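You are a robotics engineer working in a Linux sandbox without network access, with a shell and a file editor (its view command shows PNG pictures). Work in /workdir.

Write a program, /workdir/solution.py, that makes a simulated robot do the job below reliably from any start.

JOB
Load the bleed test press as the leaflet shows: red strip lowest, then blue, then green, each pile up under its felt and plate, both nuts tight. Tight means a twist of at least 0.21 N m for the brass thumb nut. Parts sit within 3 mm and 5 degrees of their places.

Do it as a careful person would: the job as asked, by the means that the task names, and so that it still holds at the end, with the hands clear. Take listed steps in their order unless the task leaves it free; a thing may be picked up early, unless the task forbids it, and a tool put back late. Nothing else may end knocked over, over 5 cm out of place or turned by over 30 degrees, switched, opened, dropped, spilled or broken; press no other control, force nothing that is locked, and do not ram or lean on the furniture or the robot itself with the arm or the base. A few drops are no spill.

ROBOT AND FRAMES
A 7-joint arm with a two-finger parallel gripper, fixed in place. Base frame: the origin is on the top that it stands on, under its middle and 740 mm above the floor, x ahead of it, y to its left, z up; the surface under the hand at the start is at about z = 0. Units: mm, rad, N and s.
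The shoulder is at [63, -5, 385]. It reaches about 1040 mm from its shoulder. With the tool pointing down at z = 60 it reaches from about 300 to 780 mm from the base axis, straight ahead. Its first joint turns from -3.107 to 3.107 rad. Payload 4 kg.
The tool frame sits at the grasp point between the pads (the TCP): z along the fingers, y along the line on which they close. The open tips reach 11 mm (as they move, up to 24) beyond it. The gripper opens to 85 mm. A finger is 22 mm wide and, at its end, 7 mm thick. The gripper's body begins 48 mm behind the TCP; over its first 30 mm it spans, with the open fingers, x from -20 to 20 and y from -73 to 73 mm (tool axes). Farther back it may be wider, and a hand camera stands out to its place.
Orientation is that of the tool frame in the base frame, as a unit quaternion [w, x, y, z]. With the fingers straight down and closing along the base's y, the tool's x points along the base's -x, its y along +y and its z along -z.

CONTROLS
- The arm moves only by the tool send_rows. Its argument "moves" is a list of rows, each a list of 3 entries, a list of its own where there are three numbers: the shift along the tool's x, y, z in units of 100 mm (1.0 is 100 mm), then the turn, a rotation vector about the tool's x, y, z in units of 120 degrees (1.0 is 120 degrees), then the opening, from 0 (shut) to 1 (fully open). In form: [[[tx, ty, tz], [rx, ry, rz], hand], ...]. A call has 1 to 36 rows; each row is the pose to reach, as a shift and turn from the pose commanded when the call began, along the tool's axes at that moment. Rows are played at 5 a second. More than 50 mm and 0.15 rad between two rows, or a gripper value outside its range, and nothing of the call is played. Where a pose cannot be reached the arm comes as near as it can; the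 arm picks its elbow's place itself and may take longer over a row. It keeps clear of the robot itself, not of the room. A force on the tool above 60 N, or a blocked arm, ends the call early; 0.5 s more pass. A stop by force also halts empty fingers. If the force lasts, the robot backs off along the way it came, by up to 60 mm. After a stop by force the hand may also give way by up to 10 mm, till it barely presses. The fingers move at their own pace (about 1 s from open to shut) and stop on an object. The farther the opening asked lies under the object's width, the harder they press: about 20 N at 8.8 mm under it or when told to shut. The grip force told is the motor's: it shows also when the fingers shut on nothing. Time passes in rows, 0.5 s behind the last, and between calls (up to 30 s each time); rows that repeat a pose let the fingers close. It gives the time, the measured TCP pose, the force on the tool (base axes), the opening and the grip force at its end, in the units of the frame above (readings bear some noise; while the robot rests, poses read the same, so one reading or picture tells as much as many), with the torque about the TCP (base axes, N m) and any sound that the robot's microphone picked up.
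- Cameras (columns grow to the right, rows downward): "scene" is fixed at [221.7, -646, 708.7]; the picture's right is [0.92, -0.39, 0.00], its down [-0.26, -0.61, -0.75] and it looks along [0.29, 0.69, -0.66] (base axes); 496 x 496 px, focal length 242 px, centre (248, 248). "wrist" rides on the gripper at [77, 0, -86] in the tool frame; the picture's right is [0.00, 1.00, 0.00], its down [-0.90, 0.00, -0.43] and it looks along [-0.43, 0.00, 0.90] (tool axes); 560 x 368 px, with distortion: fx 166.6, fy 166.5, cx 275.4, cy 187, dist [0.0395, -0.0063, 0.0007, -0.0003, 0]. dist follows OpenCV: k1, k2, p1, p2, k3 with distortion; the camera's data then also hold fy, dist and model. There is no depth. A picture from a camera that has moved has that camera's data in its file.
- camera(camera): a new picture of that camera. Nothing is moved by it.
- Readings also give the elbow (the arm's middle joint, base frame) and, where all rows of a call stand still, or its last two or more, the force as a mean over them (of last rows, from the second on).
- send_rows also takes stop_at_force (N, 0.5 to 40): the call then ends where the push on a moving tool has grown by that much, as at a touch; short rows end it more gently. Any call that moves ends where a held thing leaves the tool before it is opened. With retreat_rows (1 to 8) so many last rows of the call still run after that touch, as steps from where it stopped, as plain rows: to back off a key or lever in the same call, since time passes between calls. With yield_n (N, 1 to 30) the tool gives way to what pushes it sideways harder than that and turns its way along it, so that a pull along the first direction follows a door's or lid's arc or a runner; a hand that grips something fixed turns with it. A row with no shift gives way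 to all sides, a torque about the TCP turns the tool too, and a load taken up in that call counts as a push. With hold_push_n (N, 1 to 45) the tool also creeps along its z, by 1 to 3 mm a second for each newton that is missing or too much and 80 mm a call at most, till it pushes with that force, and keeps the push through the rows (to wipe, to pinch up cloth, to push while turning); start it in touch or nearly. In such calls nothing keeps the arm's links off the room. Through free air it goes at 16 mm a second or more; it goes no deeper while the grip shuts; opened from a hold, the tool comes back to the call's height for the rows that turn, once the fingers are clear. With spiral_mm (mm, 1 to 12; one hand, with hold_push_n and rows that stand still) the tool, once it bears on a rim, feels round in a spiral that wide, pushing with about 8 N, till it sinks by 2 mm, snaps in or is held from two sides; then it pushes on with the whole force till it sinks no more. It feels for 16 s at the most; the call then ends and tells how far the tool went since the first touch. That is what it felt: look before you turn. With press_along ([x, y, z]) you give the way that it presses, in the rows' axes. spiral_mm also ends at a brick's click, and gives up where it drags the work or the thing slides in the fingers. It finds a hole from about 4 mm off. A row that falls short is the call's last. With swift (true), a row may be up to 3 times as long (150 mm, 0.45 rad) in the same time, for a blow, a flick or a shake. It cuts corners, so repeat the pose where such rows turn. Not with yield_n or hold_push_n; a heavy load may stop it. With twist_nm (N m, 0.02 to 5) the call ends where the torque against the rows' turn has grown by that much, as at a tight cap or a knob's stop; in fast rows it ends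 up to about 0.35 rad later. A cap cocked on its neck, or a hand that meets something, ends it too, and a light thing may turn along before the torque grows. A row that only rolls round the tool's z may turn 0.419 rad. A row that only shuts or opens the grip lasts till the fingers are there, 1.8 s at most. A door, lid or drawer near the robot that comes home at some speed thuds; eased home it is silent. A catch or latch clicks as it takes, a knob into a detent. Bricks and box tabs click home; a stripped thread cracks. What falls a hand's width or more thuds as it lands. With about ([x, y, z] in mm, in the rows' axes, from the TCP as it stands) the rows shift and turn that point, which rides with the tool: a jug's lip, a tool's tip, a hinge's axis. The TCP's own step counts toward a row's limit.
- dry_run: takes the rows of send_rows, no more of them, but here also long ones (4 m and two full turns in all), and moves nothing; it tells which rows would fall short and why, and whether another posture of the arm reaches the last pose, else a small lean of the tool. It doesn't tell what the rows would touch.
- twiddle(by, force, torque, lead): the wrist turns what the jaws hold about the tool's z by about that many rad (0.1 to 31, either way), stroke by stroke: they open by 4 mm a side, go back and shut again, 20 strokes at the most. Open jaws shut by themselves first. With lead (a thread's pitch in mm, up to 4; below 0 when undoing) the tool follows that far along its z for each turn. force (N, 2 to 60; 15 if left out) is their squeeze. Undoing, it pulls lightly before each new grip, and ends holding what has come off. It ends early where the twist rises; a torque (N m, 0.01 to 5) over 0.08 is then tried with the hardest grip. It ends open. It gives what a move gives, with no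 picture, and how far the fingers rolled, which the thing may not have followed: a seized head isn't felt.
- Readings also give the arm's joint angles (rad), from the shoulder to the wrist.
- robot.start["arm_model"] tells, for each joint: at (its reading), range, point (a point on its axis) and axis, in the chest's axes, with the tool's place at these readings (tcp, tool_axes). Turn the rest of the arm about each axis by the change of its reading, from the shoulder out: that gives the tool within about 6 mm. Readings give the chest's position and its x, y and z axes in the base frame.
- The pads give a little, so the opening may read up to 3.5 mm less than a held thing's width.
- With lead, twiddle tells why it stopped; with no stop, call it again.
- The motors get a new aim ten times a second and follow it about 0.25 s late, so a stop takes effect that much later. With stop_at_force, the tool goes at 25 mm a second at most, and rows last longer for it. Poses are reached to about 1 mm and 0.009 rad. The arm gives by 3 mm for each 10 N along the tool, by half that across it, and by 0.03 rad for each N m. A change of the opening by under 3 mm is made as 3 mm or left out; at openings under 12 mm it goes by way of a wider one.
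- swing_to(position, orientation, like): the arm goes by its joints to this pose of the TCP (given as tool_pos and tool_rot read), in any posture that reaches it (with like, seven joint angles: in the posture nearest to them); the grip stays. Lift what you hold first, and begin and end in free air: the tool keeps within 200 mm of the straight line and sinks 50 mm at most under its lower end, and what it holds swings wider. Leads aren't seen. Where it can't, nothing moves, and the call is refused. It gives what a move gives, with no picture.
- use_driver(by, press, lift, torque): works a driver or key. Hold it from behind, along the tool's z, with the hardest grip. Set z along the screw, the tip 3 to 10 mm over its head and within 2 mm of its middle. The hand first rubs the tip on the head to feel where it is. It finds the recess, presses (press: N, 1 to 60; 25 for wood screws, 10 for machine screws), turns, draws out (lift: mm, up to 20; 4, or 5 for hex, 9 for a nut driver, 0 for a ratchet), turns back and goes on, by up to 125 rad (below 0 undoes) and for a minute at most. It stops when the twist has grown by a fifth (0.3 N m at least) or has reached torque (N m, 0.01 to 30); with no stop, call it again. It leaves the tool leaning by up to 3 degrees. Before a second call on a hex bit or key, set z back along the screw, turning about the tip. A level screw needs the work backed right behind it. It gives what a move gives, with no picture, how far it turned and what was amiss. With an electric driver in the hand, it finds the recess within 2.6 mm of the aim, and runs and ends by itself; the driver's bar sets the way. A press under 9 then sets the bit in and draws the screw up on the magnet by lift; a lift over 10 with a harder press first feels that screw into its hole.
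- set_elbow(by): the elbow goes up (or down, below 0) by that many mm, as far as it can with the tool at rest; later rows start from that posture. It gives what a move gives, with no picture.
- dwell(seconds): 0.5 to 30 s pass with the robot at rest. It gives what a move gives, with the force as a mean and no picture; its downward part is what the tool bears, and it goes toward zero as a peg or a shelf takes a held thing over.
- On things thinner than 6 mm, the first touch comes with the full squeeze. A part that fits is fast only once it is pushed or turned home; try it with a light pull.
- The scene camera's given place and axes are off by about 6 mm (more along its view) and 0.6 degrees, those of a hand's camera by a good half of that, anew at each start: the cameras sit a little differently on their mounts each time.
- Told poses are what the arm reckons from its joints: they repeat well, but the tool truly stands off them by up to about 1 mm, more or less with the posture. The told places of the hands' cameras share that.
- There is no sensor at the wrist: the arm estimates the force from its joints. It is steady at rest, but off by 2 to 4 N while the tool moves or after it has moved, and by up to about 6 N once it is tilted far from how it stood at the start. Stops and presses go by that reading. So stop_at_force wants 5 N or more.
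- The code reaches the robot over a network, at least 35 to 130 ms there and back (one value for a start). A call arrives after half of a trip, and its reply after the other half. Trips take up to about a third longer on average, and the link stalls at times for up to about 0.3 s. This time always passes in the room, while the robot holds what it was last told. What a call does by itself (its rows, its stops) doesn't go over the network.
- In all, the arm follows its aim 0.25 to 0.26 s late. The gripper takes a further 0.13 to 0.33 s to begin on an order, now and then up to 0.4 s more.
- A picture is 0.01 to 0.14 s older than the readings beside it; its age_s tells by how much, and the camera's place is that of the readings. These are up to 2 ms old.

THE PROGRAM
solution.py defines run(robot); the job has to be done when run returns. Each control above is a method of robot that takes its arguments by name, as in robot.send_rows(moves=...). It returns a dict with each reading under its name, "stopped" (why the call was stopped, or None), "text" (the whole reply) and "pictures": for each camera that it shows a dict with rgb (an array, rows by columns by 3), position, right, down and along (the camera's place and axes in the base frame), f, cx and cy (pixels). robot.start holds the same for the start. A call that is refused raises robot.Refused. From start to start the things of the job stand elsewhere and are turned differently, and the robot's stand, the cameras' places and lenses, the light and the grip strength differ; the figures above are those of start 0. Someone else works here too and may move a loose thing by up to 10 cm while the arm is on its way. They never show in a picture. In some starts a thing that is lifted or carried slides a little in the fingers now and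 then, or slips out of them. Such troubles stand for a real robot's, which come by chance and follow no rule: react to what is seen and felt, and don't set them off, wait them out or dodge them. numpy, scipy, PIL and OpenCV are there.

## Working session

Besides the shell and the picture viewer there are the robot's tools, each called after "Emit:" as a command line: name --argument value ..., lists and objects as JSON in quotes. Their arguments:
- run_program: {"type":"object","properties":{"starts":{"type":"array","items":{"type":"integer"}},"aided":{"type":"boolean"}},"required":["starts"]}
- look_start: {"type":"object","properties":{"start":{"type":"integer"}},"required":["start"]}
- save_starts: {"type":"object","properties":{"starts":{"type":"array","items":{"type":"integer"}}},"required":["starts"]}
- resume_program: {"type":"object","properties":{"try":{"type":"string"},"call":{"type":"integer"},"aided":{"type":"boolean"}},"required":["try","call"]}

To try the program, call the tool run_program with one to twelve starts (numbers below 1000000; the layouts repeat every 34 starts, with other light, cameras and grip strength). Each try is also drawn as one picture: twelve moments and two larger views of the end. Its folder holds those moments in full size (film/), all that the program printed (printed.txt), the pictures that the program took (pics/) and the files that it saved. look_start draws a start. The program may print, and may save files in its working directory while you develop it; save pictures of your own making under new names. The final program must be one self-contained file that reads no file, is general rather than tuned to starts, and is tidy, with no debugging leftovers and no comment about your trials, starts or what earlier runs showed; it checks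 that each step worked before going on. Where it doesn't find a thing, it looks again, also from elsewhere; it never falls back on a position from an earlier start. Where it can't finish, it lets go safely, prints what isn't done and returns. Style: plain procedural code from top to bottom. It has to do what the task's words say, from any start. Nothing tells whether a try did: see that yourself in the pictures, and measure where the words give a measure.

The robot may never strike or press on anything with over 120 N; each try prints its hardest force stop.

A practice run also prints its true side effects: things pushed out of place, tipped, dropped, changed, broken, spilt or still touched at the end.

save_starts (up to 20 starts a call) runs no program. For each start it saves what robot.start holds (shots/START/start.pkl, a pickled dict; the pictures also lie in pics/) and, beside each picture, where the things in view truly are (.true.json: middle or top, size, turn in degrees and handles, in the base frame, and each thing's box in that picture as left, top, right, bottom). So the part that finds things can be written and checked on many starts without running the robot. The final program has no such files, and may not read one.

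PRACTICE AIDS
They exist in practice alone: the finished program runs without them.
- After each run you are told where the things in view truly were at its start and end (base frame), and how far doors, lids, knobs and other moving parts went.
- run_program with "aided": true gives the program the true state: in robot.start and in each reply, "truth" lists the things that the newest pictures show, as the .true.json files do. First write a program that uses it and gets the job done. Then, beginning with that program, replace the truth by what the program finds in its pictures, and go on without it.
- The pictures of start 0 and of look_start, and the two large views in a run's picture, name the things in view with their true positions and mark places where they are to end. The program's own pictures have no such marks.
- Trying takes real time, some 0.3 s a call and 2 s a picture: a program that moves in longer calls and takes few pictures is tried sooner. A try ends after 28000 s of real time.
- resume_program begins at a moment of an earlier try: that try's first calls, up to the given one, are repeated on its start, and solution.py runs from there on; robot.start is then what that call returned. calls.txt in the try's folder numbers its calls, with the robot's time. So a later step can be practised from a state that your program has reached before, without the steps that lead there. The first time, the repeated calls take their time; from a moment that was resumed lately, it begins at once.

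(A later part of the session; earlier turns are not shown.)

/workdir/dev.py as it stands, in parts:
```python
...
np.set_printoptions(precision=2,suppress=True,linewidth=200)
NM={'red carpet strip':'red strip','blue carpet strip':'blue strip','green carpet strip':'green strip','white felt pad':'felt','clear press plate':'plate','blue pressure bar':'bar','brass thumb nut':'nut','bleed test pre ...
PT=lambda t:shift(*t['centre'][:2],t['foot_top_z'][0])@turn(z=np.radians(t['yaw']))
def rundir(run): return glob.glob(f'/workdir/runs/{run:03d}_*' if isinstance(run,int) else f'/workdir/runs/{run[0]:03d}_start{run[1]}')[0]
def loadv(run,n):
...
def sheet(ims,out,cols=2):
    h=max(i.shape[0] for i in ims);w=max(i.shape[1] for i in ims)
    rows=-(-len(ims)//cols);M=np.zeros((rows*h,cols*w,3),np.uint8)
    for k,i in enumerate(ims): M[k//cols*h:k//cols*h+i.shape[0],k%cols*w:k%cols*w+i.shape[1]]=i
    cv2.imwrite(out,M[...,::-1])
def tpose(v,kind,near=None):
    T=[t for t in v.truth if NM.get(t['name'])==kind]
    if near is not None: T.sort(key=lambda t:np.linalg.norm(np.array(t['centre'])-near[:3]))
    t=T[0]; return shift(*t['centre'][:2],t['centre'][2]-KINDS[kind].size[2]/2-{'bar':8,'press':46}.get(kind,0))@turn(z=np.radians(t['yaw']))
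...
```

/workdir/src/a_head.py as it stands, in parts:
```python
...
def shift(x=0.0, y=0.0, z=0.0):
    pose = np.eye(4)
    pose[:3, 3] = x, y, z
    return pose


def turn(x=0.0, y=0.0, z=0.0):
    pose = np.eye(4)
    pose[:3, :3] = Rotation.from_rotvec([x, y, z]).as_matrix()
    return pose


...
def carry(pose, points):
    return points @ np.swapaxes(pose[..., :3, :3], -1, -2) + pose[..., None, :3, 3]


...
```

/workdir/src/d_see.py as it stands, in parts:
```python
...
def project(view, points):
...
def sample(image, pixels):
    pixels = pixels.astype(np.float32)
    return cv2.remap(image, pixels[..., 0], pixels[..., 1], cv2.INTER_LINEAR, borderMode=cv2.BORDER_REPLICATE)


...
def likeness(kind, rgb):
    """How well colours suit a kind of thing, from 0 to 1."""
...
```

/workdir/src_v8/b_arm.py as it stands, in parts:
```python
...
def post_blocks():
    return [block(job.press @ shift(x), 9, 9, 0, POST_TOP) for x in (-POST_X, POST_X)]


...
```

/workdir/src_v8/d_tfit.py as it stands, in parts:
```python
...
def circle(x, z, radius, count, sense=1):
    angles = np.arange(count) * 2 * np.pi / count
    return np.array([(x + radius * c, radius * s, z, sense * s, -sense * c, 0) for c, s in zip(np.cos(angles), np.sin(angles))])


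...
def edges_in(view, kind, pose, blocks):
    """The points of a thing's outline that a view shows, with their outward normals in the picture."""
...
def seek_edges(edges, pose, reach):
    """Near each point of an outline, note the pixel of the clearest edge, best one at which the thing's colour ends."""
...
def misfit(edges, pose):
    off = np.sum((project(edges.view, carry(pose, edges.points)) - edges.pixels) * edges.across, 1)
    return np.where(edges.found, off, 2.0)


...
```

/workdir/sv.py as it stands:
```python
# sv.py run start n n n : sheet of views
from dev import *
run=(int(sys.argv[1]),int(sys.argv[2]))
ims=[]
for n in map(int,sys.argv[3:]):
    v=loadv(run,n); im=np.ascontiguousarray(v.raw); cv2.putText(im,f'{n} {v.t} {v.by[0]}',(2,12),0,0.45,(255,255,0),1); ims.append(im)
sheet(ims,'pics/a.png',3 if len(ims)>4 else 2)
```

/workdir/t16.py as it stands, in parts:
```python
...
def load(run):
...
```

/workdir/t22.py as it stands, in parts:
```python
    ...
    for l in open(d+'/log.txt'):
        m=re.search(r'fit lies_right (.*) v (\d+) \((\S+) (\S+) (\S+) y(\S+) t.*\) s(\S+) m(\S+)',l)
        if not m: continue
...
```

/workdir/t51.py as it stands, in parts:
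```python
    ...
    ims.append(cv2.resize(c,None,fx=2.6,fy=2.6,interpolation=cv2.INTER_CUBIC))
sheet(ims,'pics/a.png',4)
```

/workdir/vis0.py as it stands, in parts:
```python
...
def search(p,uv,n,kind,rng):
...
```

```bash
cd /workdir && cat > t52.py <<'EOF'
from dev import *
ims=[]
for n in (105,106):
    v=loadv((38,126),n); p=tpose(v,'plate',np.array([232,41,17]))
    im=np.ascontiguousarray(v.raw).copy()
    e=edges_in(v,'plate',p,post_blocks()); seek_edges(e,p,1.5)
    for q,c in zip(project(v,carry(p,e.points)),e.coloured): cv2.circle(im,tuple(q.astype(int)),1,(255,0,0) if not c else (0,160,0),-1)
    ims.append(im); ims.append(np.uint8(255*likeness('plate',v.rgb))[...,None].repeat(3,2))
    print(e.sides,e.coloured*1,e.on_rim*1)
sheet(ims,'pics/a.png',2)
EOF
python3 t52.py
```

```text
[0. 0. 0. 0. 0. 0. 0. 0. 0. 0. 0. 0. 3. 3. 3. 3. 3. 3. 3. 3. 2. 2. 2. 2. 2. 2. 2. 2. 2. 2. 2. 2. 1. 1. 1. 1. 1. 1. 1. 1. 1. 1. 2. 2. 3. 3. 3. 0. 0. 1. 1. 1. 2. 2. 3. 3. 3. 0. 0. 1.] [1 1 1 1 1 1 1 1 1 1 1 1 1 1 1 1 1 1 1 1 1 1 1 1 1 1 1 1 1 1 1 1 1 1 1 1 1 1 1 1 1 1 1 1 1 1 1 1 1 1 1 1 1 1 1 1 1 1 1 1] [1 1 1 1 1 1 1 1 1 1 1 1 1 1 1 1 1 1 1 1 1 1 1 1 1 1 1 1 1 1 1 1 1 1 1 1 1 1 1 1 0 0 0 0 0 0 0 0 0 0 0 0 0 0 0 0 0 0 0 0]
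[0. 0. 0. 0. 0. 0. 0. 0. 0. 0. 0. 0. 3. 3. 3. 3. 3. 3. 3. 3. 2. 2. 2. 2. 2. 2. 2. 2. 2. 2. 2. 2. 1. 1. 1. 1. 1. 1. 1. 1. 1. 1. 2. 2. 3. 3. 3. 0. 0. 1. 1. 1. 2. 2. 3. 3. 3. 0. 0. 1.] [0 0 0 0 0 0 0 0 0 0 0 0 0 0 0 0 0 0 0 0 0 0 0 0 0 0 0 0 0 0 0 0 0 0 1 1 0 0 0 0 0 1 0 1 0 0 1 1 1 0 0 0 0 0 0 0 0 0 0 0] [1 1 1 1 1 1 1 1 1 1 1 1 1 1 1 1 1 1 1 1 1 1 1 1 1 1 1 1 1 1 1 1 1 1 1 1 1 1 1 1 0 0 0 0 0 0 0 0 0 0 0 0 0 0 0 0 0 0 0 0]
```

View /workdir/pics/a.png

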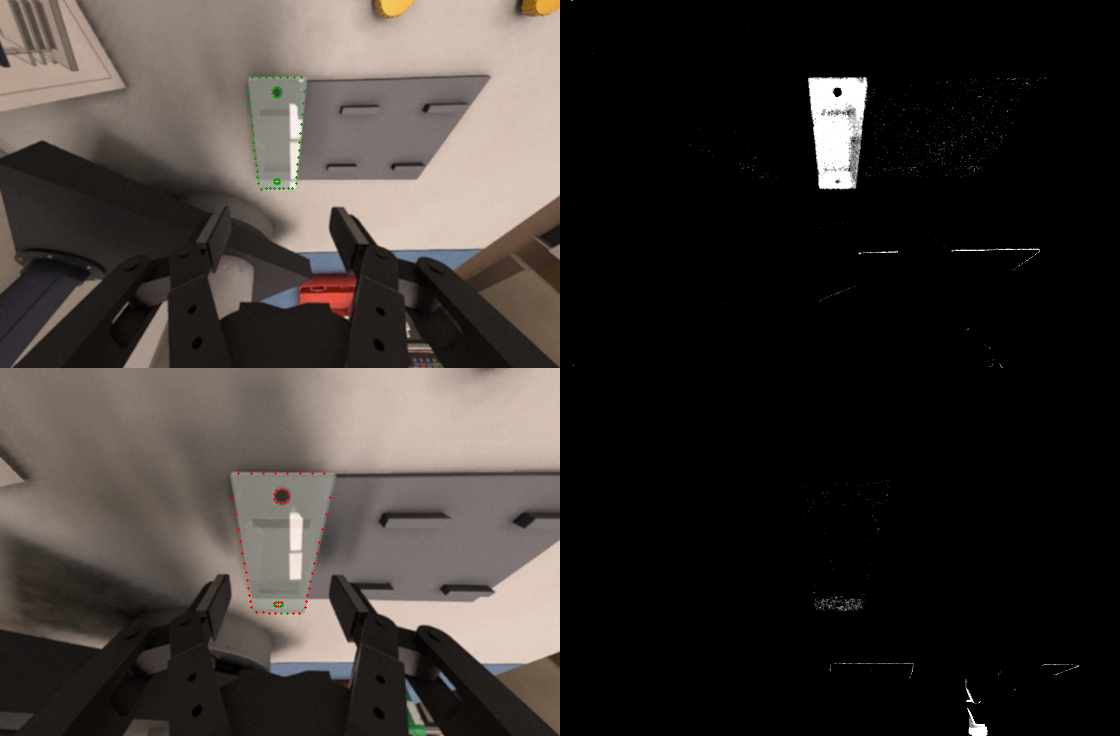

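```bash
cd /workdir && cat > t52.py <<'EOF'
from dev import *
for n in (105,106):
    v=loadv((38,126),n); p=tpose(v,'plate',np.array([232,41,17]))
    rgb=v.raw.astype(float); light=rgb.sum(-1); b=rgb[light>=np.median(light)]
    print('norm',np.median(b,0), 'chroma median', np.median(b/b.mean(1)[:,None],0), 'top25', np.median(rgb[light>=np.percentile(light,75)],0))
    px=project(v,carry(p,np.array([(x,y,5) for x in (-45,-20,0,20,45) for y in (-15,15)])))
    c=sample(cv2.GaussianBlur(v.rgb,(0,0),1.5),px[None])[0]
    print(sample(cv2.GaussianBlur(v.raw,(0,0),1.5),px[None])[0][:4]); ch=c/c.sum(1)[:,None]
    print(np.round(ch[:,1]-ch[:,0],3).tolist(), np.round(ch[:,2]-ch[:,1],3).tolist(), c.mean(1))
EOF
python3 t52.py
```

```text
norm [173. 155. 143.] chroma median [1.09 0.99 0.92] top25 [210. 191. 178.]
[[150 147 140]
 [139 137 130]
 [165 159 152]
 [139 137 129]]
[0.02800000086426735, 0.03200000151991844, 0.024000000208616257, 0.03099999949336052, 0.024000000208616257, 0.03099999949336052, 0.027000000700354576, 0.03099999949336052, 0.023000000044703484, 0.029999999329447746] [0.012000000104308128, 0.009999999776482582, 0.012000000104308128, 0.008999999612569809, 0.014000000432133675, 0.009999999776482582, 0.017999999225139618, 0.010999999940395355, 0.019999999552965164, 0.008999999612569809] [0.93 0.87 1.01 0.86 1.15 0.88 1.25 0.85 1.42 0.8 ]
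norm [134. 129. 122.] chroma median [1.09 0.99 0.93] top25 [202. 183. 171.]
[[159 159 149]
 [151 152 142]
 [128 125 118]
 [124 122 115]]
[0.014000000432133675, 0.014999999664723873, 0.004000000189989805, 0.006000000052154064, -0.007000000216066837, 0.006000000052154064, -0.0020000000949949026, 0.006000000052154064, -0.003000000026077032, -0.0010000000474974513] [-0.003000000026077032, -0.0020000000949949026, -0.0020000000949949026, -0.0010000000474974513, 0.006000000052154064, 0.0010000000474974513, 0.003000000026077032, 0.0010000000474974513, 0.0010000000474974513, 0.0] [1.22 1.16 0.96 0.94 1.77 1.03 1.35 1.06 0.99 0.89]
```

```bash
cd /workdir && cat > t53.py <<'EOF'
import glob,pickle,cv2,numpy as np,sys
from types import SimpleNamespace
np.set_printoptions(precision=3,suppress=True,linewidth=200)
out={}
for d in sorted(glob.glob('runs/03[238]_start*')):
    rows=[]
    for f in sorted(glob.glob(d+'/v*.pkl'))[:110]:
        r=pickle.load(open(f,'rb'))
        if r['opening'] is None: continue
        rgb=cv2.imdecode(r['pic']['rgb'],-1)[::2,::2,:3].astype(np.float32); light=rgb.mean(-1); br=light>=np.median(light)
        a=np.median(rgb[br],0); a/=a.sum()
        b=np.median(rgb[br]/light[br,None],0); b/=b.sum()
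        rows.append((int(f[-7:-4]),r['by'][0],a[1]-a[0],a[2]-a[1],b[1]-b[0],b[2]-b[1]))
    out[d]=rows
    A=np.array([r[2:] for r in rows]); m=np.median(A,0); dev=np.abs(A-m)
    k=np.argmax(dev[:,2])
    print(d[5:],m[2:],'first',np.median(A[:8],0)[2:]-m[2:],'old max',dev.max(0)[:2],(dev[:,0]>0.006).sum(),'new max',dev.max(0)[2:],(dev[:,2]>0.006).sum(),rows[k][:2],flush=True)
pickle.dump(out,open('tints.pkl','wb'))
EOF
python3 t53.py
```

```text
032_start100 [-0.011 -0.029] first [ 0. -0.] old max [0.007 0.006] 1 new max [0.003 0.006] 0 (23, 'locate')
032_start101 [-0.015 -0.031] first [-0.    -0.001] old max [0.006 0.006] 1 new max [0.004 0.004] 0 (44, 'locate')
032_start102 [-0.028 -0.035] first [ 0. -0.] old max [0.005 0.006] 0 new max [0.003 0.005] 0 (23, 'locate')
032_start103 [-0.005 -0.025] first [ 0. -0.] old max [0.013 0.013] 5 new max [0.005 0.006] 0 (26, 'locate')
032_start104 [-0.013 -0.029] first [ 0. -0.] old max [0.005 0.007] 0 new max [0.003 0.006] 0 (23, 'locate')
032_start105 [-0.026 -0.034] first [0.001 0.   ] old max [0.009 0.007] 4 new max [0.004 0.006] 0 (31, 'locate')
032_start106 [-0.017 -0.026] first [0.001 0.001] old max [0.009 0.013] 3 new max [0.006 0.01 ] 2 (48, 'locate')
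032_start107 [-0.018 -0.014] first [-0.  0.] old max [0.02 0.01] 6 new max [0.006 0.006] 0 (23, 'locate')
032_start108 [-0.02  -0.027] first [0.    0.001] old max [0.006 0.007] 0 new max [0.005 0.008] 0 (23, 'locate')
032_start109 [-0.007 -0.026] first [ 0.    -0.001] old max [0.008 0.007] 1 new max [0.003 0.005] 0 (23, 'locate')
032_start110 [-0.009 -0.031] first [ 0. -0.] old max [0.006 0.003] 2 new max [0.002 0.004] 0 (35, 'locate')
032_start111 [-0.02  -0.026] first [ 0. -0.] old max [0.008 0.007] 2 new max [0.004 0.004] 0 (23, 'locate')
033_start112 [-0.023 -0.031] first [-0.    -0.001] old max [0.007 0.004] 3 new max [0.003 0.004] 0 (16, 'locate')
033_start113 [-0.029 -0.042] first [0. 0.] old max [0.008 0.004] 3 new max [0.002 0.004] 0 (10, 'look_about')
033_start114 [-0.023 -0.04 ] first [ 0. -0.] old max [0.005 0.007] 0 new max [0.002 0.005] 0 (27, 'locate')
033_start115 [-0.015 -0.028] first [0. 0.] old max [0.006 0.008] 1 new max [0.003 0.006] 0 (20, 'locate')
033_start116 [ 0.007 -0.013] first [-0. -0.] old max [0.008 0.007] 2 new max [0.002 0.005] 0 (3, 'look_round')
033_start117 [-0.032 -0.044] first [ 0. -0.] old max [0.004 0.006] 0 new max [0.002 0.004] 0 (31, 'locate')
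033_start118 [-0.018 -0.03 ] first [ 0. -0.] old max [0.006 0.01 ] 0 new max [0.002 0.008] 0 (42, 'locate')
033_start119 [-0.029 -0.043] first [-0.    -0.001] old max [0.004 0.007] 0 new max [0.004 0.007] 0 (23, 'locate')
033_start120 [-0.009 -0.028] first [0.    0.001] old max [0.013 0.012] 5 new max [0.004 0.006] 0 (23, 'locate')
033_start121 [-0.01  -0.042] first [-0.    -0.001] old max [0.005 0.007] 0 new max [0.003 0.004] 0 (23, 'locate')
033_start122 [-0.01  -0.013] first [0. 0.] old max [0.005 0.008] 0 new max [0.003 0.007] 0 (23, 'locate')
033_start123 [-0.028 -0.033] first [0. 0.] old max [0.011 0.006] 4 new max [0.002 0.005] 0 (23, 'locate')
038_start124 [-0.014 -0.006] first [-0. -0.] old max [0.007 0.005] 1 new max [0.002 0.004] 0 (23, 'locate')
038_start125 [-0.003 -0.016] first [0. 0.] old max [0.006 0.005] 1 new max [0.002 0.002] 0 (0, 'look_round')
038_start126 [-0.034 -0.023] first [0. 0.] old max [0.022 0.008] 6 new max [0.003 0.003] 0 (51, 'locate')
038_start127 [-0.02  -0.039] first [-0. -0.] old max [0.006 0.008] 0 new max [0.005 0.005] 0 (25, 'locate')
038_start128 [-0.029 -0.041] first [-0.    -0.001] old max [0.006 0.005] 0 new max [0.004 0.005] 0 (48, 'locate')
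038_start129 [-0.032 -0.05 ] first [-0.  0.] old max [0.006 0.006] 1 new max [0.002 0.002] 0 (56, 'locate')
038_start130 [-0.042 -0.042] first [-0. -0.] old max [0.007 0.012] 1 new max [0.006 0.007] 0 (16, 'locate')
038_start131 [-0.029 -0.042] first [ 0. -0.] old max [0.011 0.009] 5 new max [0.006 0.005] 1 (51, 'locate')
038_start132 [-0.014 -0.026] first [ 0. -0.] old max [0.006 0.007] 0 new max [0.002 0.005] 0 (36, 'locate')
038_start133 [-0.021 -0.036] first [-0. -0.] old max [0.008 0.008] 6 new max [0.005 0.006] 0 (43, 'locate')
038_start134 [-0.024 -0.022] first [ 0. -0.] old max [0.01  0.004] 2 new max [0.002 0.004] 0 (33, 'locate')
038_start135 [ 0.    -0.001] first [ 0. -0.] old max [0.001 0.005] 0 new max [0.    0.007] 0 (8, 'look_round')
```

```bash
cd /workdir && cat > t54.py <<'EOF'
import glob,re,collections,sys
import numpy as np
S=collections.defaultdict(list)
for d in sorted(glob.glob(sys.argv[1])):
    for l in open(d+'/log.txt'):
        m=re.search(r'fit (\w+) (\w+(?: strip)?) v (\d+) \(.*?\) s([\d.]+) m([\d.]+) ?(.*)',l)
        if m: S[m[1],m[2].split()[-1]].append((float(m[5]),float(m[4]),d[5:8]+':'+d[14:]+':'+m[3]))
for k,v in sorted(S.items()):
    if k[0] in('search_near','measure_hold'): continue
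    v.sort(); print(k,len(v),'med %.2f'%np.median([x[0] for x in v]),' '.join('%.2f/%.2f@%s'%x for x in v[:7]))
EOF
python3 t54.py 'runs/03[23]_start*'; python3 t54.py 'runs/038_start*' | grep locate
```

```text
('find_press', 'press') 48 med 0.93 0.49/0.49@033:112:3 0.51/0.51@032:108:3 0.52/0.52@032:104:3 0.53/0.53@033:123:3 0.54/0.54@032:101:3 0.55/0.55@032:102:3 0.58/0.58@032:100:3
('follow_press', 'press') 536 med 1.00 0.00/0.00@032:110:51 0.00/0.00@033:114:43 0.50/0.50@032:101:43 0.50/0.50@032:102:43 0.50/0.50@032:104:21 0.50/0.50@032:110:21 0.50/0.50@032:111:54
('lies_right', 'felt') 72 med 0.92 0.58/0.58@032:104:18 0.62/0.62@032:103:21 0.62/0.62@032:105:18 0.62/0.62@033:118:18 0.62/0.62@033:121:18 0.62/0.62@033:122:18 0.67/0.67@032:106:18
('lies_right', 'strip') 72 med 1.00 0.50/0.50@033:115:14 0.62/0.62@032:100:14 0.67/0.67@032:110:14 0.67/0.67@033:121:14 0.69/0.69@033:116:50 0.71/0.71@032:101:36 0.71/0.71@032:108:14
('locate', 'bar') 56 med 0.93 0.00/0.35@032:107:45 0.68/0.68@033:114:45 0.70/0.70@032:100:57 0.70/0.70@032:110:53 0.78/0.78@033:122:45 0.79/0.79@032:100:47 0.80/0.80@033:123:55
('locate', 'felt') 144 med 1.00 0.71/0.71@033:119:27 0.75/1.00@033:122:27 0.88/0.88@033:115:31 0.92/0.92@032:100:27 0.92/0.92@032:100:40 0.94/0.94@032:110:35 0.94/0.94@033:115:42
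('locate', 'nut') 102 med 0.83 0.61/0.61@033:117:47 0.67/0.67@032:100:59 0.67/0.67@032:101:50 0.67/0.67@032:109:47 0.67/0.67@032:109:50 0.67/0.67@033:113:85 0.67/0.67@033:116:64
('locate', 'plate') 144 med 0.86 0.45/0.89@032:103:33 0.50/0.50@032:107:42 0.50/0.50@033:114:42 0.54/0.54@033:121:42 0.57/0.57@033:119:19 0.61/0.61@032:104:42 0.61/0.61@032:108:42
('locate', 'strip') 152 med 0.81 0.25/0.25@033:112:39 0.25/0.25@033:112:49 0.25/0.25@033:116:12 0.31/0.31@032:108:34 0.31/0.31@033:116:22 0.31/0.31@033:117:12 0.38/0.38@032:101:12
('seat_camera', 'fingers') 24 med 1.00 0.75/0.75@033:117:0 0.96/0.96@033:112:0 0.96/0.96@033:115:0 0.96/0.96@033:122:0 1.00/1.00@032:100:0 1.00/1.00@032:101:0 1.00/1.00@032:102:0
('see_top', 'felt') 75 med 1.00 0.47/0.47@032:105:43 0.47/0.47@033:112:68 0.53/0.53@033:123:43 0.62/0.62@033:123:32 0.75/0.75@033:116:57 0.75/0.75@033:118:25 0.79/0.79@033:117:43
('see_top', 'strip') 72 med 0.94 0.50/0.50@033:116:27 0.50/0.50@033:117:17 0.54/0.54@033:113:17 0.56/0.56@032:107:39 0.57/0.57@032:101:39 0.58/0.58@033:115:21 0.60/0.60@032:100:17
('survey_press', 'press') 19 med 0.88 0.64/0.73@032:108:52 0.74/0.74@033:115:18 0.81/0.81@033:113:52 0.83/0.83@032:100:51 0.85/0.85@033:113:61 0.85/0.85@033:113:70 0.87/0.87@032:110:29
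('locate', 'bar') 18 med 0.93 0.85/0.85@038:134:73 0.86/0.86@038:128:98 0.89/0.89@038:130:110 0.90/0.90@038:130:101 0.90/0.90@038:130:111 0.91/0.91@038:127:118 0.93/0.93@038:124:72
('locate', 'felt') 122 med 1.00 0.71/0.71@038:129:120 0.86/0.86@038:129:102 0.86/0.86@038:129:150 0.88/0.88@038:128:81 0.88/0.88@038:129:113 0.88/0.88@038:129:131 0.88/0.88@038:129:83
('locate', 'nut') 46 med 0.83 0.00/0.50@038:133:108 0.14/0.56@038:132:86 0.67/0.67@038:124:74 0.67/0.67@038:127:121 0.67/0.67@038:134:118 0.67/0.67@038:134:86 0.67/0.67@038:134:89
('locate', 'plate') 108 med 0.79 0.00/0.71@038:126:146 0.00/0.71@038:126:226 0.00/0.75@038:126:126 0.00/0.79@038:126:136 0.00/0.79@038:126:186 0.00/0.79@038:126:196 0.00/0.79@038:126:246
('locate', 'strip') 80 med 0.83 0.31/0.31@038:126:98 0.38/0.38@038:127:62 0.38/0.38@038:128:77 0.44/0.44@038:124:23 0.44/0.44@038:127:25 0.44/0.44@038:128:17 0.44/0.44@038:134:41
```

```bash
cd /workdir && grep -h -B2 -A2 "locate .* strip v \(39\|49\) " runs/033_start112/log.txt | cut -c1-170; grep -h -B2 -A3 "locate .* strip v 12 " runs/033_start116/log.txt | cut -c1-170; cat > t52.py <<'EOF'
from dev import *
ims=[]
for run,n,kind in (((33,112),39,'green strip'),((33,116),12,'red strip'),((32,108),34,'green strip'),((33,116),22,'blue strip')):
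    v=loadv(run,n)
    import re
    l=[l for l in open(rundir(run)+'/log.txt') if re.search(r'locate .* v %d '%n,l)][0]; print(l[:-1])
    x,y,z,yw=map(float,re.search(r'\((\S+) (\S+) (\S+) y(\S+)',l).groups()); p=shift(x,y,z)@turn(z=np.radians(yw)); kind=re.search(r'locate (.*) v',l)[1]
    im=cv2.resize(np.ascontiguousarray(v.raw),None,fx=3,fy=3,interpolation=cv2.INTER_CUBIC)
    e=edges_in(v,kind,p,post_blocks()); seek_edges(e,p,1.5); err=misfit(e,p); print(np.round(err,1), e.sides)
    P=project(v,carry(p,e.points))
    for q,c in zip(P,abs(err)<0.9): cv2.circle(im,tuple((3*q+1).astype(int)),2,(255,0,255) if not c else (0,255,255),-1)
    c=(3*P.mean(0)).astype(int); ims.append(im[max(c[1]-250,0):c[1]+250,c[0]-150:c[0]+150])
sheet(ims,'pics/a.png',4)
EOF
python3 t52.py
```

```text
 402.4   fit locate green strip v 38 (625.4 62.3 17.0 y28.0 t0.0) s0.94 m0.94 err[0.9 0.9 z-0.5 y1.0] tilt 0
 402.4 PLAN green strip cost 0 lean -0 along 0 side 0 (625.4 62.3 17.0 y28.0 t0.0)
 404.9   fit locate green strip v 39 (623.2 60.9 17.0 y27.9 t0.0) s0.25 m0.25 err[-1.6 0.8 z-0.5 y0.9] tilt 0
 406.4 PICK green strip False op 56.0 grip 0.1 
 430.8   fit survey_press press v 43 (379.8 200.0 0.0 y0.1 t0.0) s0.96 m0.96 err[-0.2 -0.0 z0.0 y0.1] tilt 0
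--
 460.1   fit locate green strip v 48 (625.6 61.7 17.0 y27.2 t0.0) s0.75 m0.75 err[0.8 0.4 z-0.5 y0.2] tilt 0
 460.1 PLAN green strip cost 0 lean -0 along 0 side 0 (625.6 61.7 17.0 y27.2 t0.0)
 462.6   fit locate green strip v 49 (623.4 60.9 17.0 y28.0 t0.0) s0.25 m0.25 err[-1.5 0.7 z-0.5 y1.0] tilt 0
 464.1 PICK green strip False op 56.0 grip 0.0 
 488.6   fit survey_press press v 53 (380.1 199.9 0.0 y0.1 t0.0) s0.96 m0.96 err[0.1 -0.1 z0.0 y0.1] tilt 0
  81.6   fit locate red strip v 11 (595.5 222.8 17.0 y2.5 t0.0) s0.88 m0.88 err[0.5 -0.2 z-0.5 y0.5] tilt 0
  81.6 PLAN red strip cost 9 lean -0 along 0 side 0 (595.5 222.8 17.0 y2.5 t0.0)
  84.8   fit locate red strip v 12 (594.7 222.6 17.0 y3.0 t0.0) s0.25 m0.25 err[-0.3 -0.4 z-0.5 y1.0] tilt 0
  86.3 PICK red strip False op 56.4 grip 0.0 
 110.7   fit survey_press press v 16 (429.7 199.4 0.0 y0.0 t0.0) s0.95 m0.95 err[-0.3 -0.6 z0.0 y0.0] tilt 0
 110.7 SURVEY (429.7 199.4 0.0 y0.0 t0.0) err[-0.3 -0.6 z0.0 y0.0] tilt 0
 404.9   fit locate green strip v 39 (623.2 60.9 17.0 y27.9 t0.0) s0.25 m0.25 err[-1.6 0.8 z-0.5 y0.9] tilt 0
[ 0.   0.1  0.2 -0.2 -0.7 -0.4  2.   0.1  0.5 -0.   0.5  0.1 -0.1 -0.1  2.  -0.4  1.3  1.5  0.7  2.   0.4  0.6  0.2  0.1 -0.4 -0.4  0.1  0.1  0.5  0.  -0.1 -0.2  2.   2.   2.   2.   2.   2.   2.
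  2. ] [0. 0. 0. 0. 0. 0. 0. 0. 0. 0. 0. 0. 3. 3. 3. 3. 3. 3. 3. 3. 2. 2. 2. 2. 2. 2. 2. 2. 2. 2. 2. 2. 1. 1. 1. 1. 1. 1. 1. 1.]
  84.8   fit locate red strip v 12 (594.7 222.6 17.0 y3.0 t0.0) s0.25 m0.25 err[-0.3 -0.4 z-0.5 y1.0] tilt 0
[ 0.1  0.5  0.5  0.2  0.3  0.5  0.1  0.7  0.8  0.8  1.1  0.9 -1.6  0.7  1.6  0.1 -1.2  0.   2.  -0.   0.5  0.4  0.4  0.8  0.5  0.3 -0.4  0.7  0.8  0.6  1.   0.6  2.   2.   2.   1.4  1.6  1.6  1.6
  2. ] [0. 0. 0. 0. 0. 0. 0. 0. 0. 0. 0. 0. 3. 3. 3. 3. 3. 3. 3. 3. 2. 2. 2. 2. 2. 2. 2. 2. 2. 2. 2. 2. 1. 1. 1. 1. 1. 1. 1. 1.]
 309.7   fit locate green strip v 34 (624.4 -142.2 17.0 y171.3 t0.0) s0.31 m0.31 
[ 0.4  0.6  0.5  0.6  0.3  0.2 -0.3 -0.1  0.3  0.1  0.4 -0.5  2.   1.5  1.6  1.2  1.3  1.6  1.5  1.5  0.2 -0.3  2.  -0.5  0.6  0.1  0.4  0.2  0.6  0.3  0.8  1.   0.1  1.5  0.2  0.2  1.6  0.3  0.1
  0.4] [0. 0. 0. 0. 0. 0. 0. 0. 0. 0. 0. 0. 3. 3. 3. 3. 3. 3. 3. 3. 2. 2. 2. 2. 2. 2. 2. 2. 2. 2. 2. 2. 1. 1. 1. 1. 1. 1. 1. 1.]
 143.7   fit locate red strip v 22 (595.2 222.6 17.0 y2.8 t0.0) s0.31 m0.31 err[0.2 -0.5 z-0.5 y0.8] tilt 0
[ 0.3  0.3  0.3  1.1  0.8  0.4  0.3  0.5  0.2  0.3  0.5  0.7 -0.   1.3  0.2 -1.2  0.3  0.4  1.5  0.2  0.3  0.6  0.6  0.8  0.4  0.3  0.1 -0.1  0.9  0.2  0.7  0.2  1.6  1.4  1.4  0.9  1.3  1.1  1.
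  1.3] [0. 0. 0. 0. 0. 0. 0. 0. 0. 0. 0. 0. 3. 3. 3. 3. 3. 3. 3. 3. 2. 2. 2. 2. 2. 2. 2. 2. 2. 2. 2. 2. 1. 1. 1. 1. 1. 1. 1. 1.]
```

View /workdir/pics/a.png

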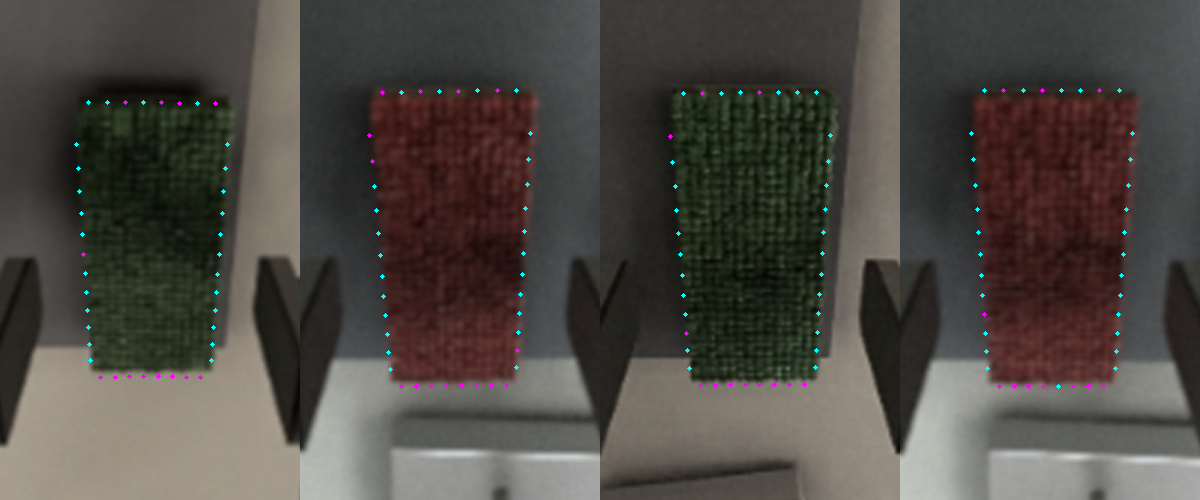

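```bash
cd /workdir && awk '$1>520' runs/038_start129/log.txt | cut -c1-190 | grep -v "search_near\|TRAVEL\|survey_press\|measure_hold" | head -75; cat runs/038_start129/printed.txt
```

```text
 527.0 PICK felt True op 40.0 grip 22.4 tip -1.6
 528.2   hold (380.2 131.2 131.6 y0.3 t1.1) err[-1.8 0.2 z1.6 y0.3] tilt 180 tip -1.0 op 40.0
 528.2   fit follow_press press v 53 (380.0 249.3 0.0 y0.4 t0.0) s0.92 m0.92 err[-0.0 -0.7 z0.0 y0.4] tilt 0
 528.2   fit see_top green strip v 53 (379.5 253.0 58.0 y-0.9 t0.0) s0.78 m0.78 err[0.5 4.0 z0.5 y-0.9] tilt 0
 545.1 PUT felt True
 545.1   fit lies_right felt v 54 (380.3 249.8 69.0 y-0.1 t0.0) s0.71 m0.71 err[-1.7 -0.2 z1.0 y-0.1] tilt 180
 547.0 PLAN plate cost 9 lean 8 along -0 side 20 (199.1 180.5 17.0 y20.0 t0.0)
 551.4   fit locate plate v 55 (198.5 181.6 17.0 y21.7 t0.0) s0.75 m0.75 err[-0.3 0.8 z-0.5 y0.7] tilt 0
 551.4 PLAN plate cost 9 lean 8 along -0 side 20 (198.5 181.6 17.0 y21.7 t0.0)
 554.2   fit locate plate v 56 (198.8 181.9 17.0 y21.5 t0.0) s0.88 m0.88 err[0.1 0.9 z-0.5 y0.5] tilt 0
 565.2 PICK plate True op 56.0 grip 22.3 tip -6.2
 572.6 DROP plate cross u 0.57 (379.6 199.0 132.2 y0.2 t0.4)
 596.8 SURVEY (379.7 249.8 0.0 y0.3 t0.0) err[-0.3 -0.2 z0.0 y0.3] tilt 0
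 613.7 FOUND plate (409.7 187.9 11.3 y0.4 t28.3) err[-0.2 -0.0 z0.5 y0.4] tilt 21
 613.7   fit see_top felt v 60 (380.7 254.7 69.0 y5.7 t0.0) s0.91 m0.91 err[-0.3 -0.3 z1.0 y0.7] tilt 180
 613.7 TOP ASKEW (380.7 254.7 69.0 y5.7 t0.0)
 623.7 PLAN felt cost 1 lean -0 along 0 side 0 (380.7 254.7 69.0 y5.7 t0.0)
 629.2   fit locate felt v 65 (380.4 254.8 69.0 y6.1 t0.0) s0.92 m0.92 err[-0.7 -0.2 z1.0 y1.1] tilt 180
 629.2 PLAN felt cost 1 lean -0 along 0 side 0 (380.4 254.8 69.0 y6.1 t0.0)
 631.4   fit locate felt v 66 (380.9 254.7 69.0 y6.0 t0.0) s0.92 m0.92 err[-0.2 -0.3 z1.0 y1.0] tilt 180
 640.0 PICK felt True op 39.6 grip 21.3 tip 1.1
 643.5   STOP stopped in row 15: the force on the tool changed by as much  (380.4 254.7 93.4 y6.1 t0.1) F [-0.3, -0.1, 2.8] T 0.05 op 39.6  ['feel_to', 'set_down']
 645.6   STOP stopped in row 3: the force on the tool changed by as much a (380.6 254.9 93.0 y6.1 t0.2) F [0.3, 0.5, 3.0] T -0.06 op 39.6  ['feel_to', 'set_down']
 648.4 SETDOWN felt cost inf (380.7 254.9 69.3 y6.1 t0.5) planned (736.8 318.7 17.1 y-11.7 t0.4)
 673.3 SURVEY (379.7 249.8 0.0 y0.3 t0.0) err[-0.3 -0.2 z0.0 y0.3] tilt 0
 673.3 FOUND felt (380.7 254.8 69.0 y6.3 t0.0) err[-0.3 -0.2 z1.0 y0.3] tilt 180
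 673.3   fit see_top green strip v 70 (382.7 254.2 58.0 y6.1 t0.0) s0.65 m0.00 err[3.7 -0.2 z0.5 y1.1] tilt 0
 673.3 TOP ASKEW (382.7 254.2 58.0 y6.1 t0.0)
 683.2 PLAN felt cost 1 lean -0 along 0 side 0 (380.7 254.8 69.0 y6.3 t0.0)
 692.1   fit locate felt v 71 (380.5 254.8 69.0 y6.7 t0.0) s0.93 m0.93 err[-0.5 -0.1 z1.0 y0.7] tilt 180
 692.1 PLAN felt cost 1 lean -0 along 0 side 0 (380.5 254.8 69.0 y6.7 t0.0)
 694.3   fit locate felt v 72 (381.0 254.8 69.0 y6.5 t0.0) s0.92 m0.92 err[-0.0 -0.2 z1.0 y0.5] tilt 180
 702.0 PICK felt True op 40.0 grip 21.4 tip 0.6
 705.6   STOP stopped in row 15: the force on the tool changed by as much  (380.8 255.5 92.4 y6.5 t0.1) F [0.1, -1.6, 1.7] T -0.07 op 40.0  ['feel_to', 'set_down']
 707.7   STOP stopped in row 3: the force on the tool changed by as much a (381.3 255.4 92.2 y6.5 t0.1) F [-0.4, -0.9, 1.6] T -0.13 op 40.0  ['feel_to', 'set_down']
 710.5 SETDOWN felt cost inf (381.4 255.4 69.0 y6.5 t0.0) planned (736.8 318.7 17.1 y-11.7 t0.4)
 735.5 SURVEY (379.6 249.8 0.0 y0.2 t0.0) err[-0.4 -0.2 z0.0 y0.2] tilt 0
 735.5 FOUND felt (381.3 255.3 69.0 y6.9 t0.0) err[-0.8 -0.6 z1.0 y-0.1] tilt 180
 735.5   fit see_top green strip v 76 (379.5 254.4 58.0 y6.7 t0.0) s0.60 m0.00 err[-0.4 1.4 z0.5 y1.7] tilt 0
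 735.5 TOP ASKEW (379.5 254.4 58.0 y6.7 t0.0)
 744.5 PLAN felt cost 1 lean -0 along 0 side 0 (381.3 255.3 69.0 y6.9 t0.0)
 753.4   fit locate felt v 77 (381.2 255.3 69.0 y7.1 t0.0) s0.93 m0.93 err[-0.9 -0.6 z1.0 y0.1] tilt 180
 753.4 PLAN felt cost 1 lean -0 along 0 side 0 (381.2 255.3 69.0 y7.1 t0.0)
 755.5   fit locate felt v 78 (381.5 255.8 69.0 y6.5 t0.0) s0.96 m0.96 err[-0.5 -0.1 z1.0 y-0.5] tilt 180
 763.8 PICK felt True op 40.0 grip 22.0 tip 0.5
 767.5   STOP stopped in row 15: the force on the tool changed by as much  (381.5 256.1 92.2 y6.5 t0.2) F [0.0, -2.0, 2.0] T -0.03 op 40.0  ['feel_to', 'set_down']
 769.5   STOP stopped in row 3: the force on the tool changed by as much a (381.6 256.4 92.0 y6.5 t0.2) F [-0.8, -1.1, 2.8] T 0.12 op 40.0  ['feel_to', 'set_down']
 772.4 SETDOWN felt cost inf (381.3 256.4 68.9 y6.5 t0.2) planned (736.8 318.7 17.1 y-11.7 t0.4)
 797.1 SURVEY (379.6 249.6 0.0 y0.2 t0.0) err[-0.4 -0.4 z0.0 y0.2] tilt 0
 797.1 FOUND felt (381.3 256.1 69.0 y6.9 t0.0) err[-0.7 0.2 z1.0 y-0.1] tilt 180
 797.1   fit see_top green strip v 82 (379.4 255.0 58.0 y6.6 t0.0) s0.52 m0.00 err[-0.5 1.1 z0.5 y1.6] tilt 0
 797.1 TOP ASKEW (379.4 255.0 58.0 y6.6 t0.0)
 807.2 PLAN felt cost 1 lean -0 along 0 side 0 (381.3 256.1 69.0 y6.9 t0.0)
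 816.1   fit locate felt v 83 (381.5 256.4 69.0 y6.8 t0.0) s0.88 m0.88 err[-0.4 0.4 z1.0 y-0.2] tilt 180
 816.1 PLAN felt cost 1 lean -0 along 0 side 0 (381.5 256.4 69.0 y6.8 t0.0)
 818.2   fit locate felt v 84 (381.4 256.5 69.0 y6.7 t0.0) s0.92 m0.92 err[-0.6 0.6 z1.0 y-0.3] tilt 180
 827.7 PICK felt True op 40.0 grip 21.9 tip 0.6
 831.4   STOP stopped in row 15: the force on the tool changed by as much  (381.4 256.9 92.2 y7.0 t0.4) F [-1.9, -0.7, 1.1] T -0.02 op 40.0  ['feel_to', 'set_down']
 833.4   STOP stopped in row 3: the force on the tool changed by as much a (381.6 256.9 92.1 y7.0 t0.4) F [-1.5, -0.6, 1.6] T 0.03 op 40.0  ['feel_to', 'set_down']
 836.2 SETDOWN felt cost inf (381.4 257.0 68.9 y7.0 t0.3) planned (736.8 318.7 17.1 y-11.7 t0.4)
 861.1 SURVEY (379.7 249.7 0.0 y0.4 t0.0) err[-0.3 -0.3 z0.0 y0.4] tilt 0
 861.1 FOUND felt (381.3 256.6 69.0 y7.4 t0.0) err[-0.7 -0.3 z1.0 y0.4] tilt 180
 861.1   fit see_top green strip v 88 (379.6 255.5 58.0 y6.8 t0.0) s0.49 m0.00 err[-0.1 2.5 z0.5 y1.8] tilt 0
 861.1 TOP ASKEW (379.6 255.5 58.0 y6.8 t0.0)
 870.9 PLAN felt cost 1 lean -0 along 0 side 0 (381.3 256.6 69.0 y7.4 t0.0)
 879.7   fit locate felt v 89 (381.3 257.0 69.0 y7.1 t0.0) s0.96 m0.96 err[-0.7 0.1 z1.0 y0.1] tilt 180
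 879.7 PLAN felt cost 1 lean -0 along 0 side 0 (381.3 257.0 69.0 y7.1 t0.0)
 881.9   fit locate felt v 90 (381.0 256.9 69.0 y7.1 t0.0) s0.93 m0.93 err[-1.0 -0.0 z1.0 y0.1] tilt 180
 889.7 PICK felt True op 39.6 grip 20.0 tip 0.2
 893.4   STOP stopped in row 15: the force on the tool changed by as much  (381.4 257.2 93.0 y7.3 t0.2) F [-1.2, 1.1, 1.5] T 0.08 op 39.6  ['feel_to', 'set_down']
 895.4   STOP stopped in row 3: the force on the tool changed by as much a (381.6 257.4 93.0 y7.3 t0.2) F [-0.8, 0.3, 3.3] T 0.03 op 39.6  ['feel_to', 'set_down']
 898.2 SETDOWN felt cost inf (381.7 257.4 70.2 y7.3 t0.1) planned (736.8 318.7 17.1 y-11.7 t0.4)
 923.2 SURVEY (379.7 249.8 0.0 y0.3 t0.0) err[-0.3 -0.2 z0.0 y0.3] tilt 0
 923.2 FOUND felt (381.0 256.9 69.0 y7.6 t0.0) err[-1.0 0.0 z1.0 y0.6] tilt 180
 923.2   fit see_top green strip v 94 (379.1 256.1 58.0 y7.7 t0.0) s0.62 m0.00 err[0.6 3.1 z0.5 y2.7] tilt 0
Not done: felt, plate, bar, tightening the nuts. Reason: a felt could not be put in.
t=1553 [felt cross 0.71] felt@408 felt@487 [plate cross 0.57] plate@613 felt@673 felt@735 felt@797 felt@861 felt@923 felt@987 felt@1049 felt@1110 felt@1173 felt@1237 felt@1299 felt@1360 felt@1420 felt@1483 felt@1545
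```

```bash
cd /workdir && awk '$0 ~ /t=? ?(27[2-9]|28[0-3]|34[5-9]|35[0-5])\./' runs/038_start125/calls.txt | cut -c1-260 | head -30; sed -n 1,3p runs/038_start125/calls.txt | cut -c1-200; python3 sv.py 38 125 31 32 42 52
```

```text
1 1.2 s send_rows
2 1.9 s send_rows
3 9.8 s swing_to
```

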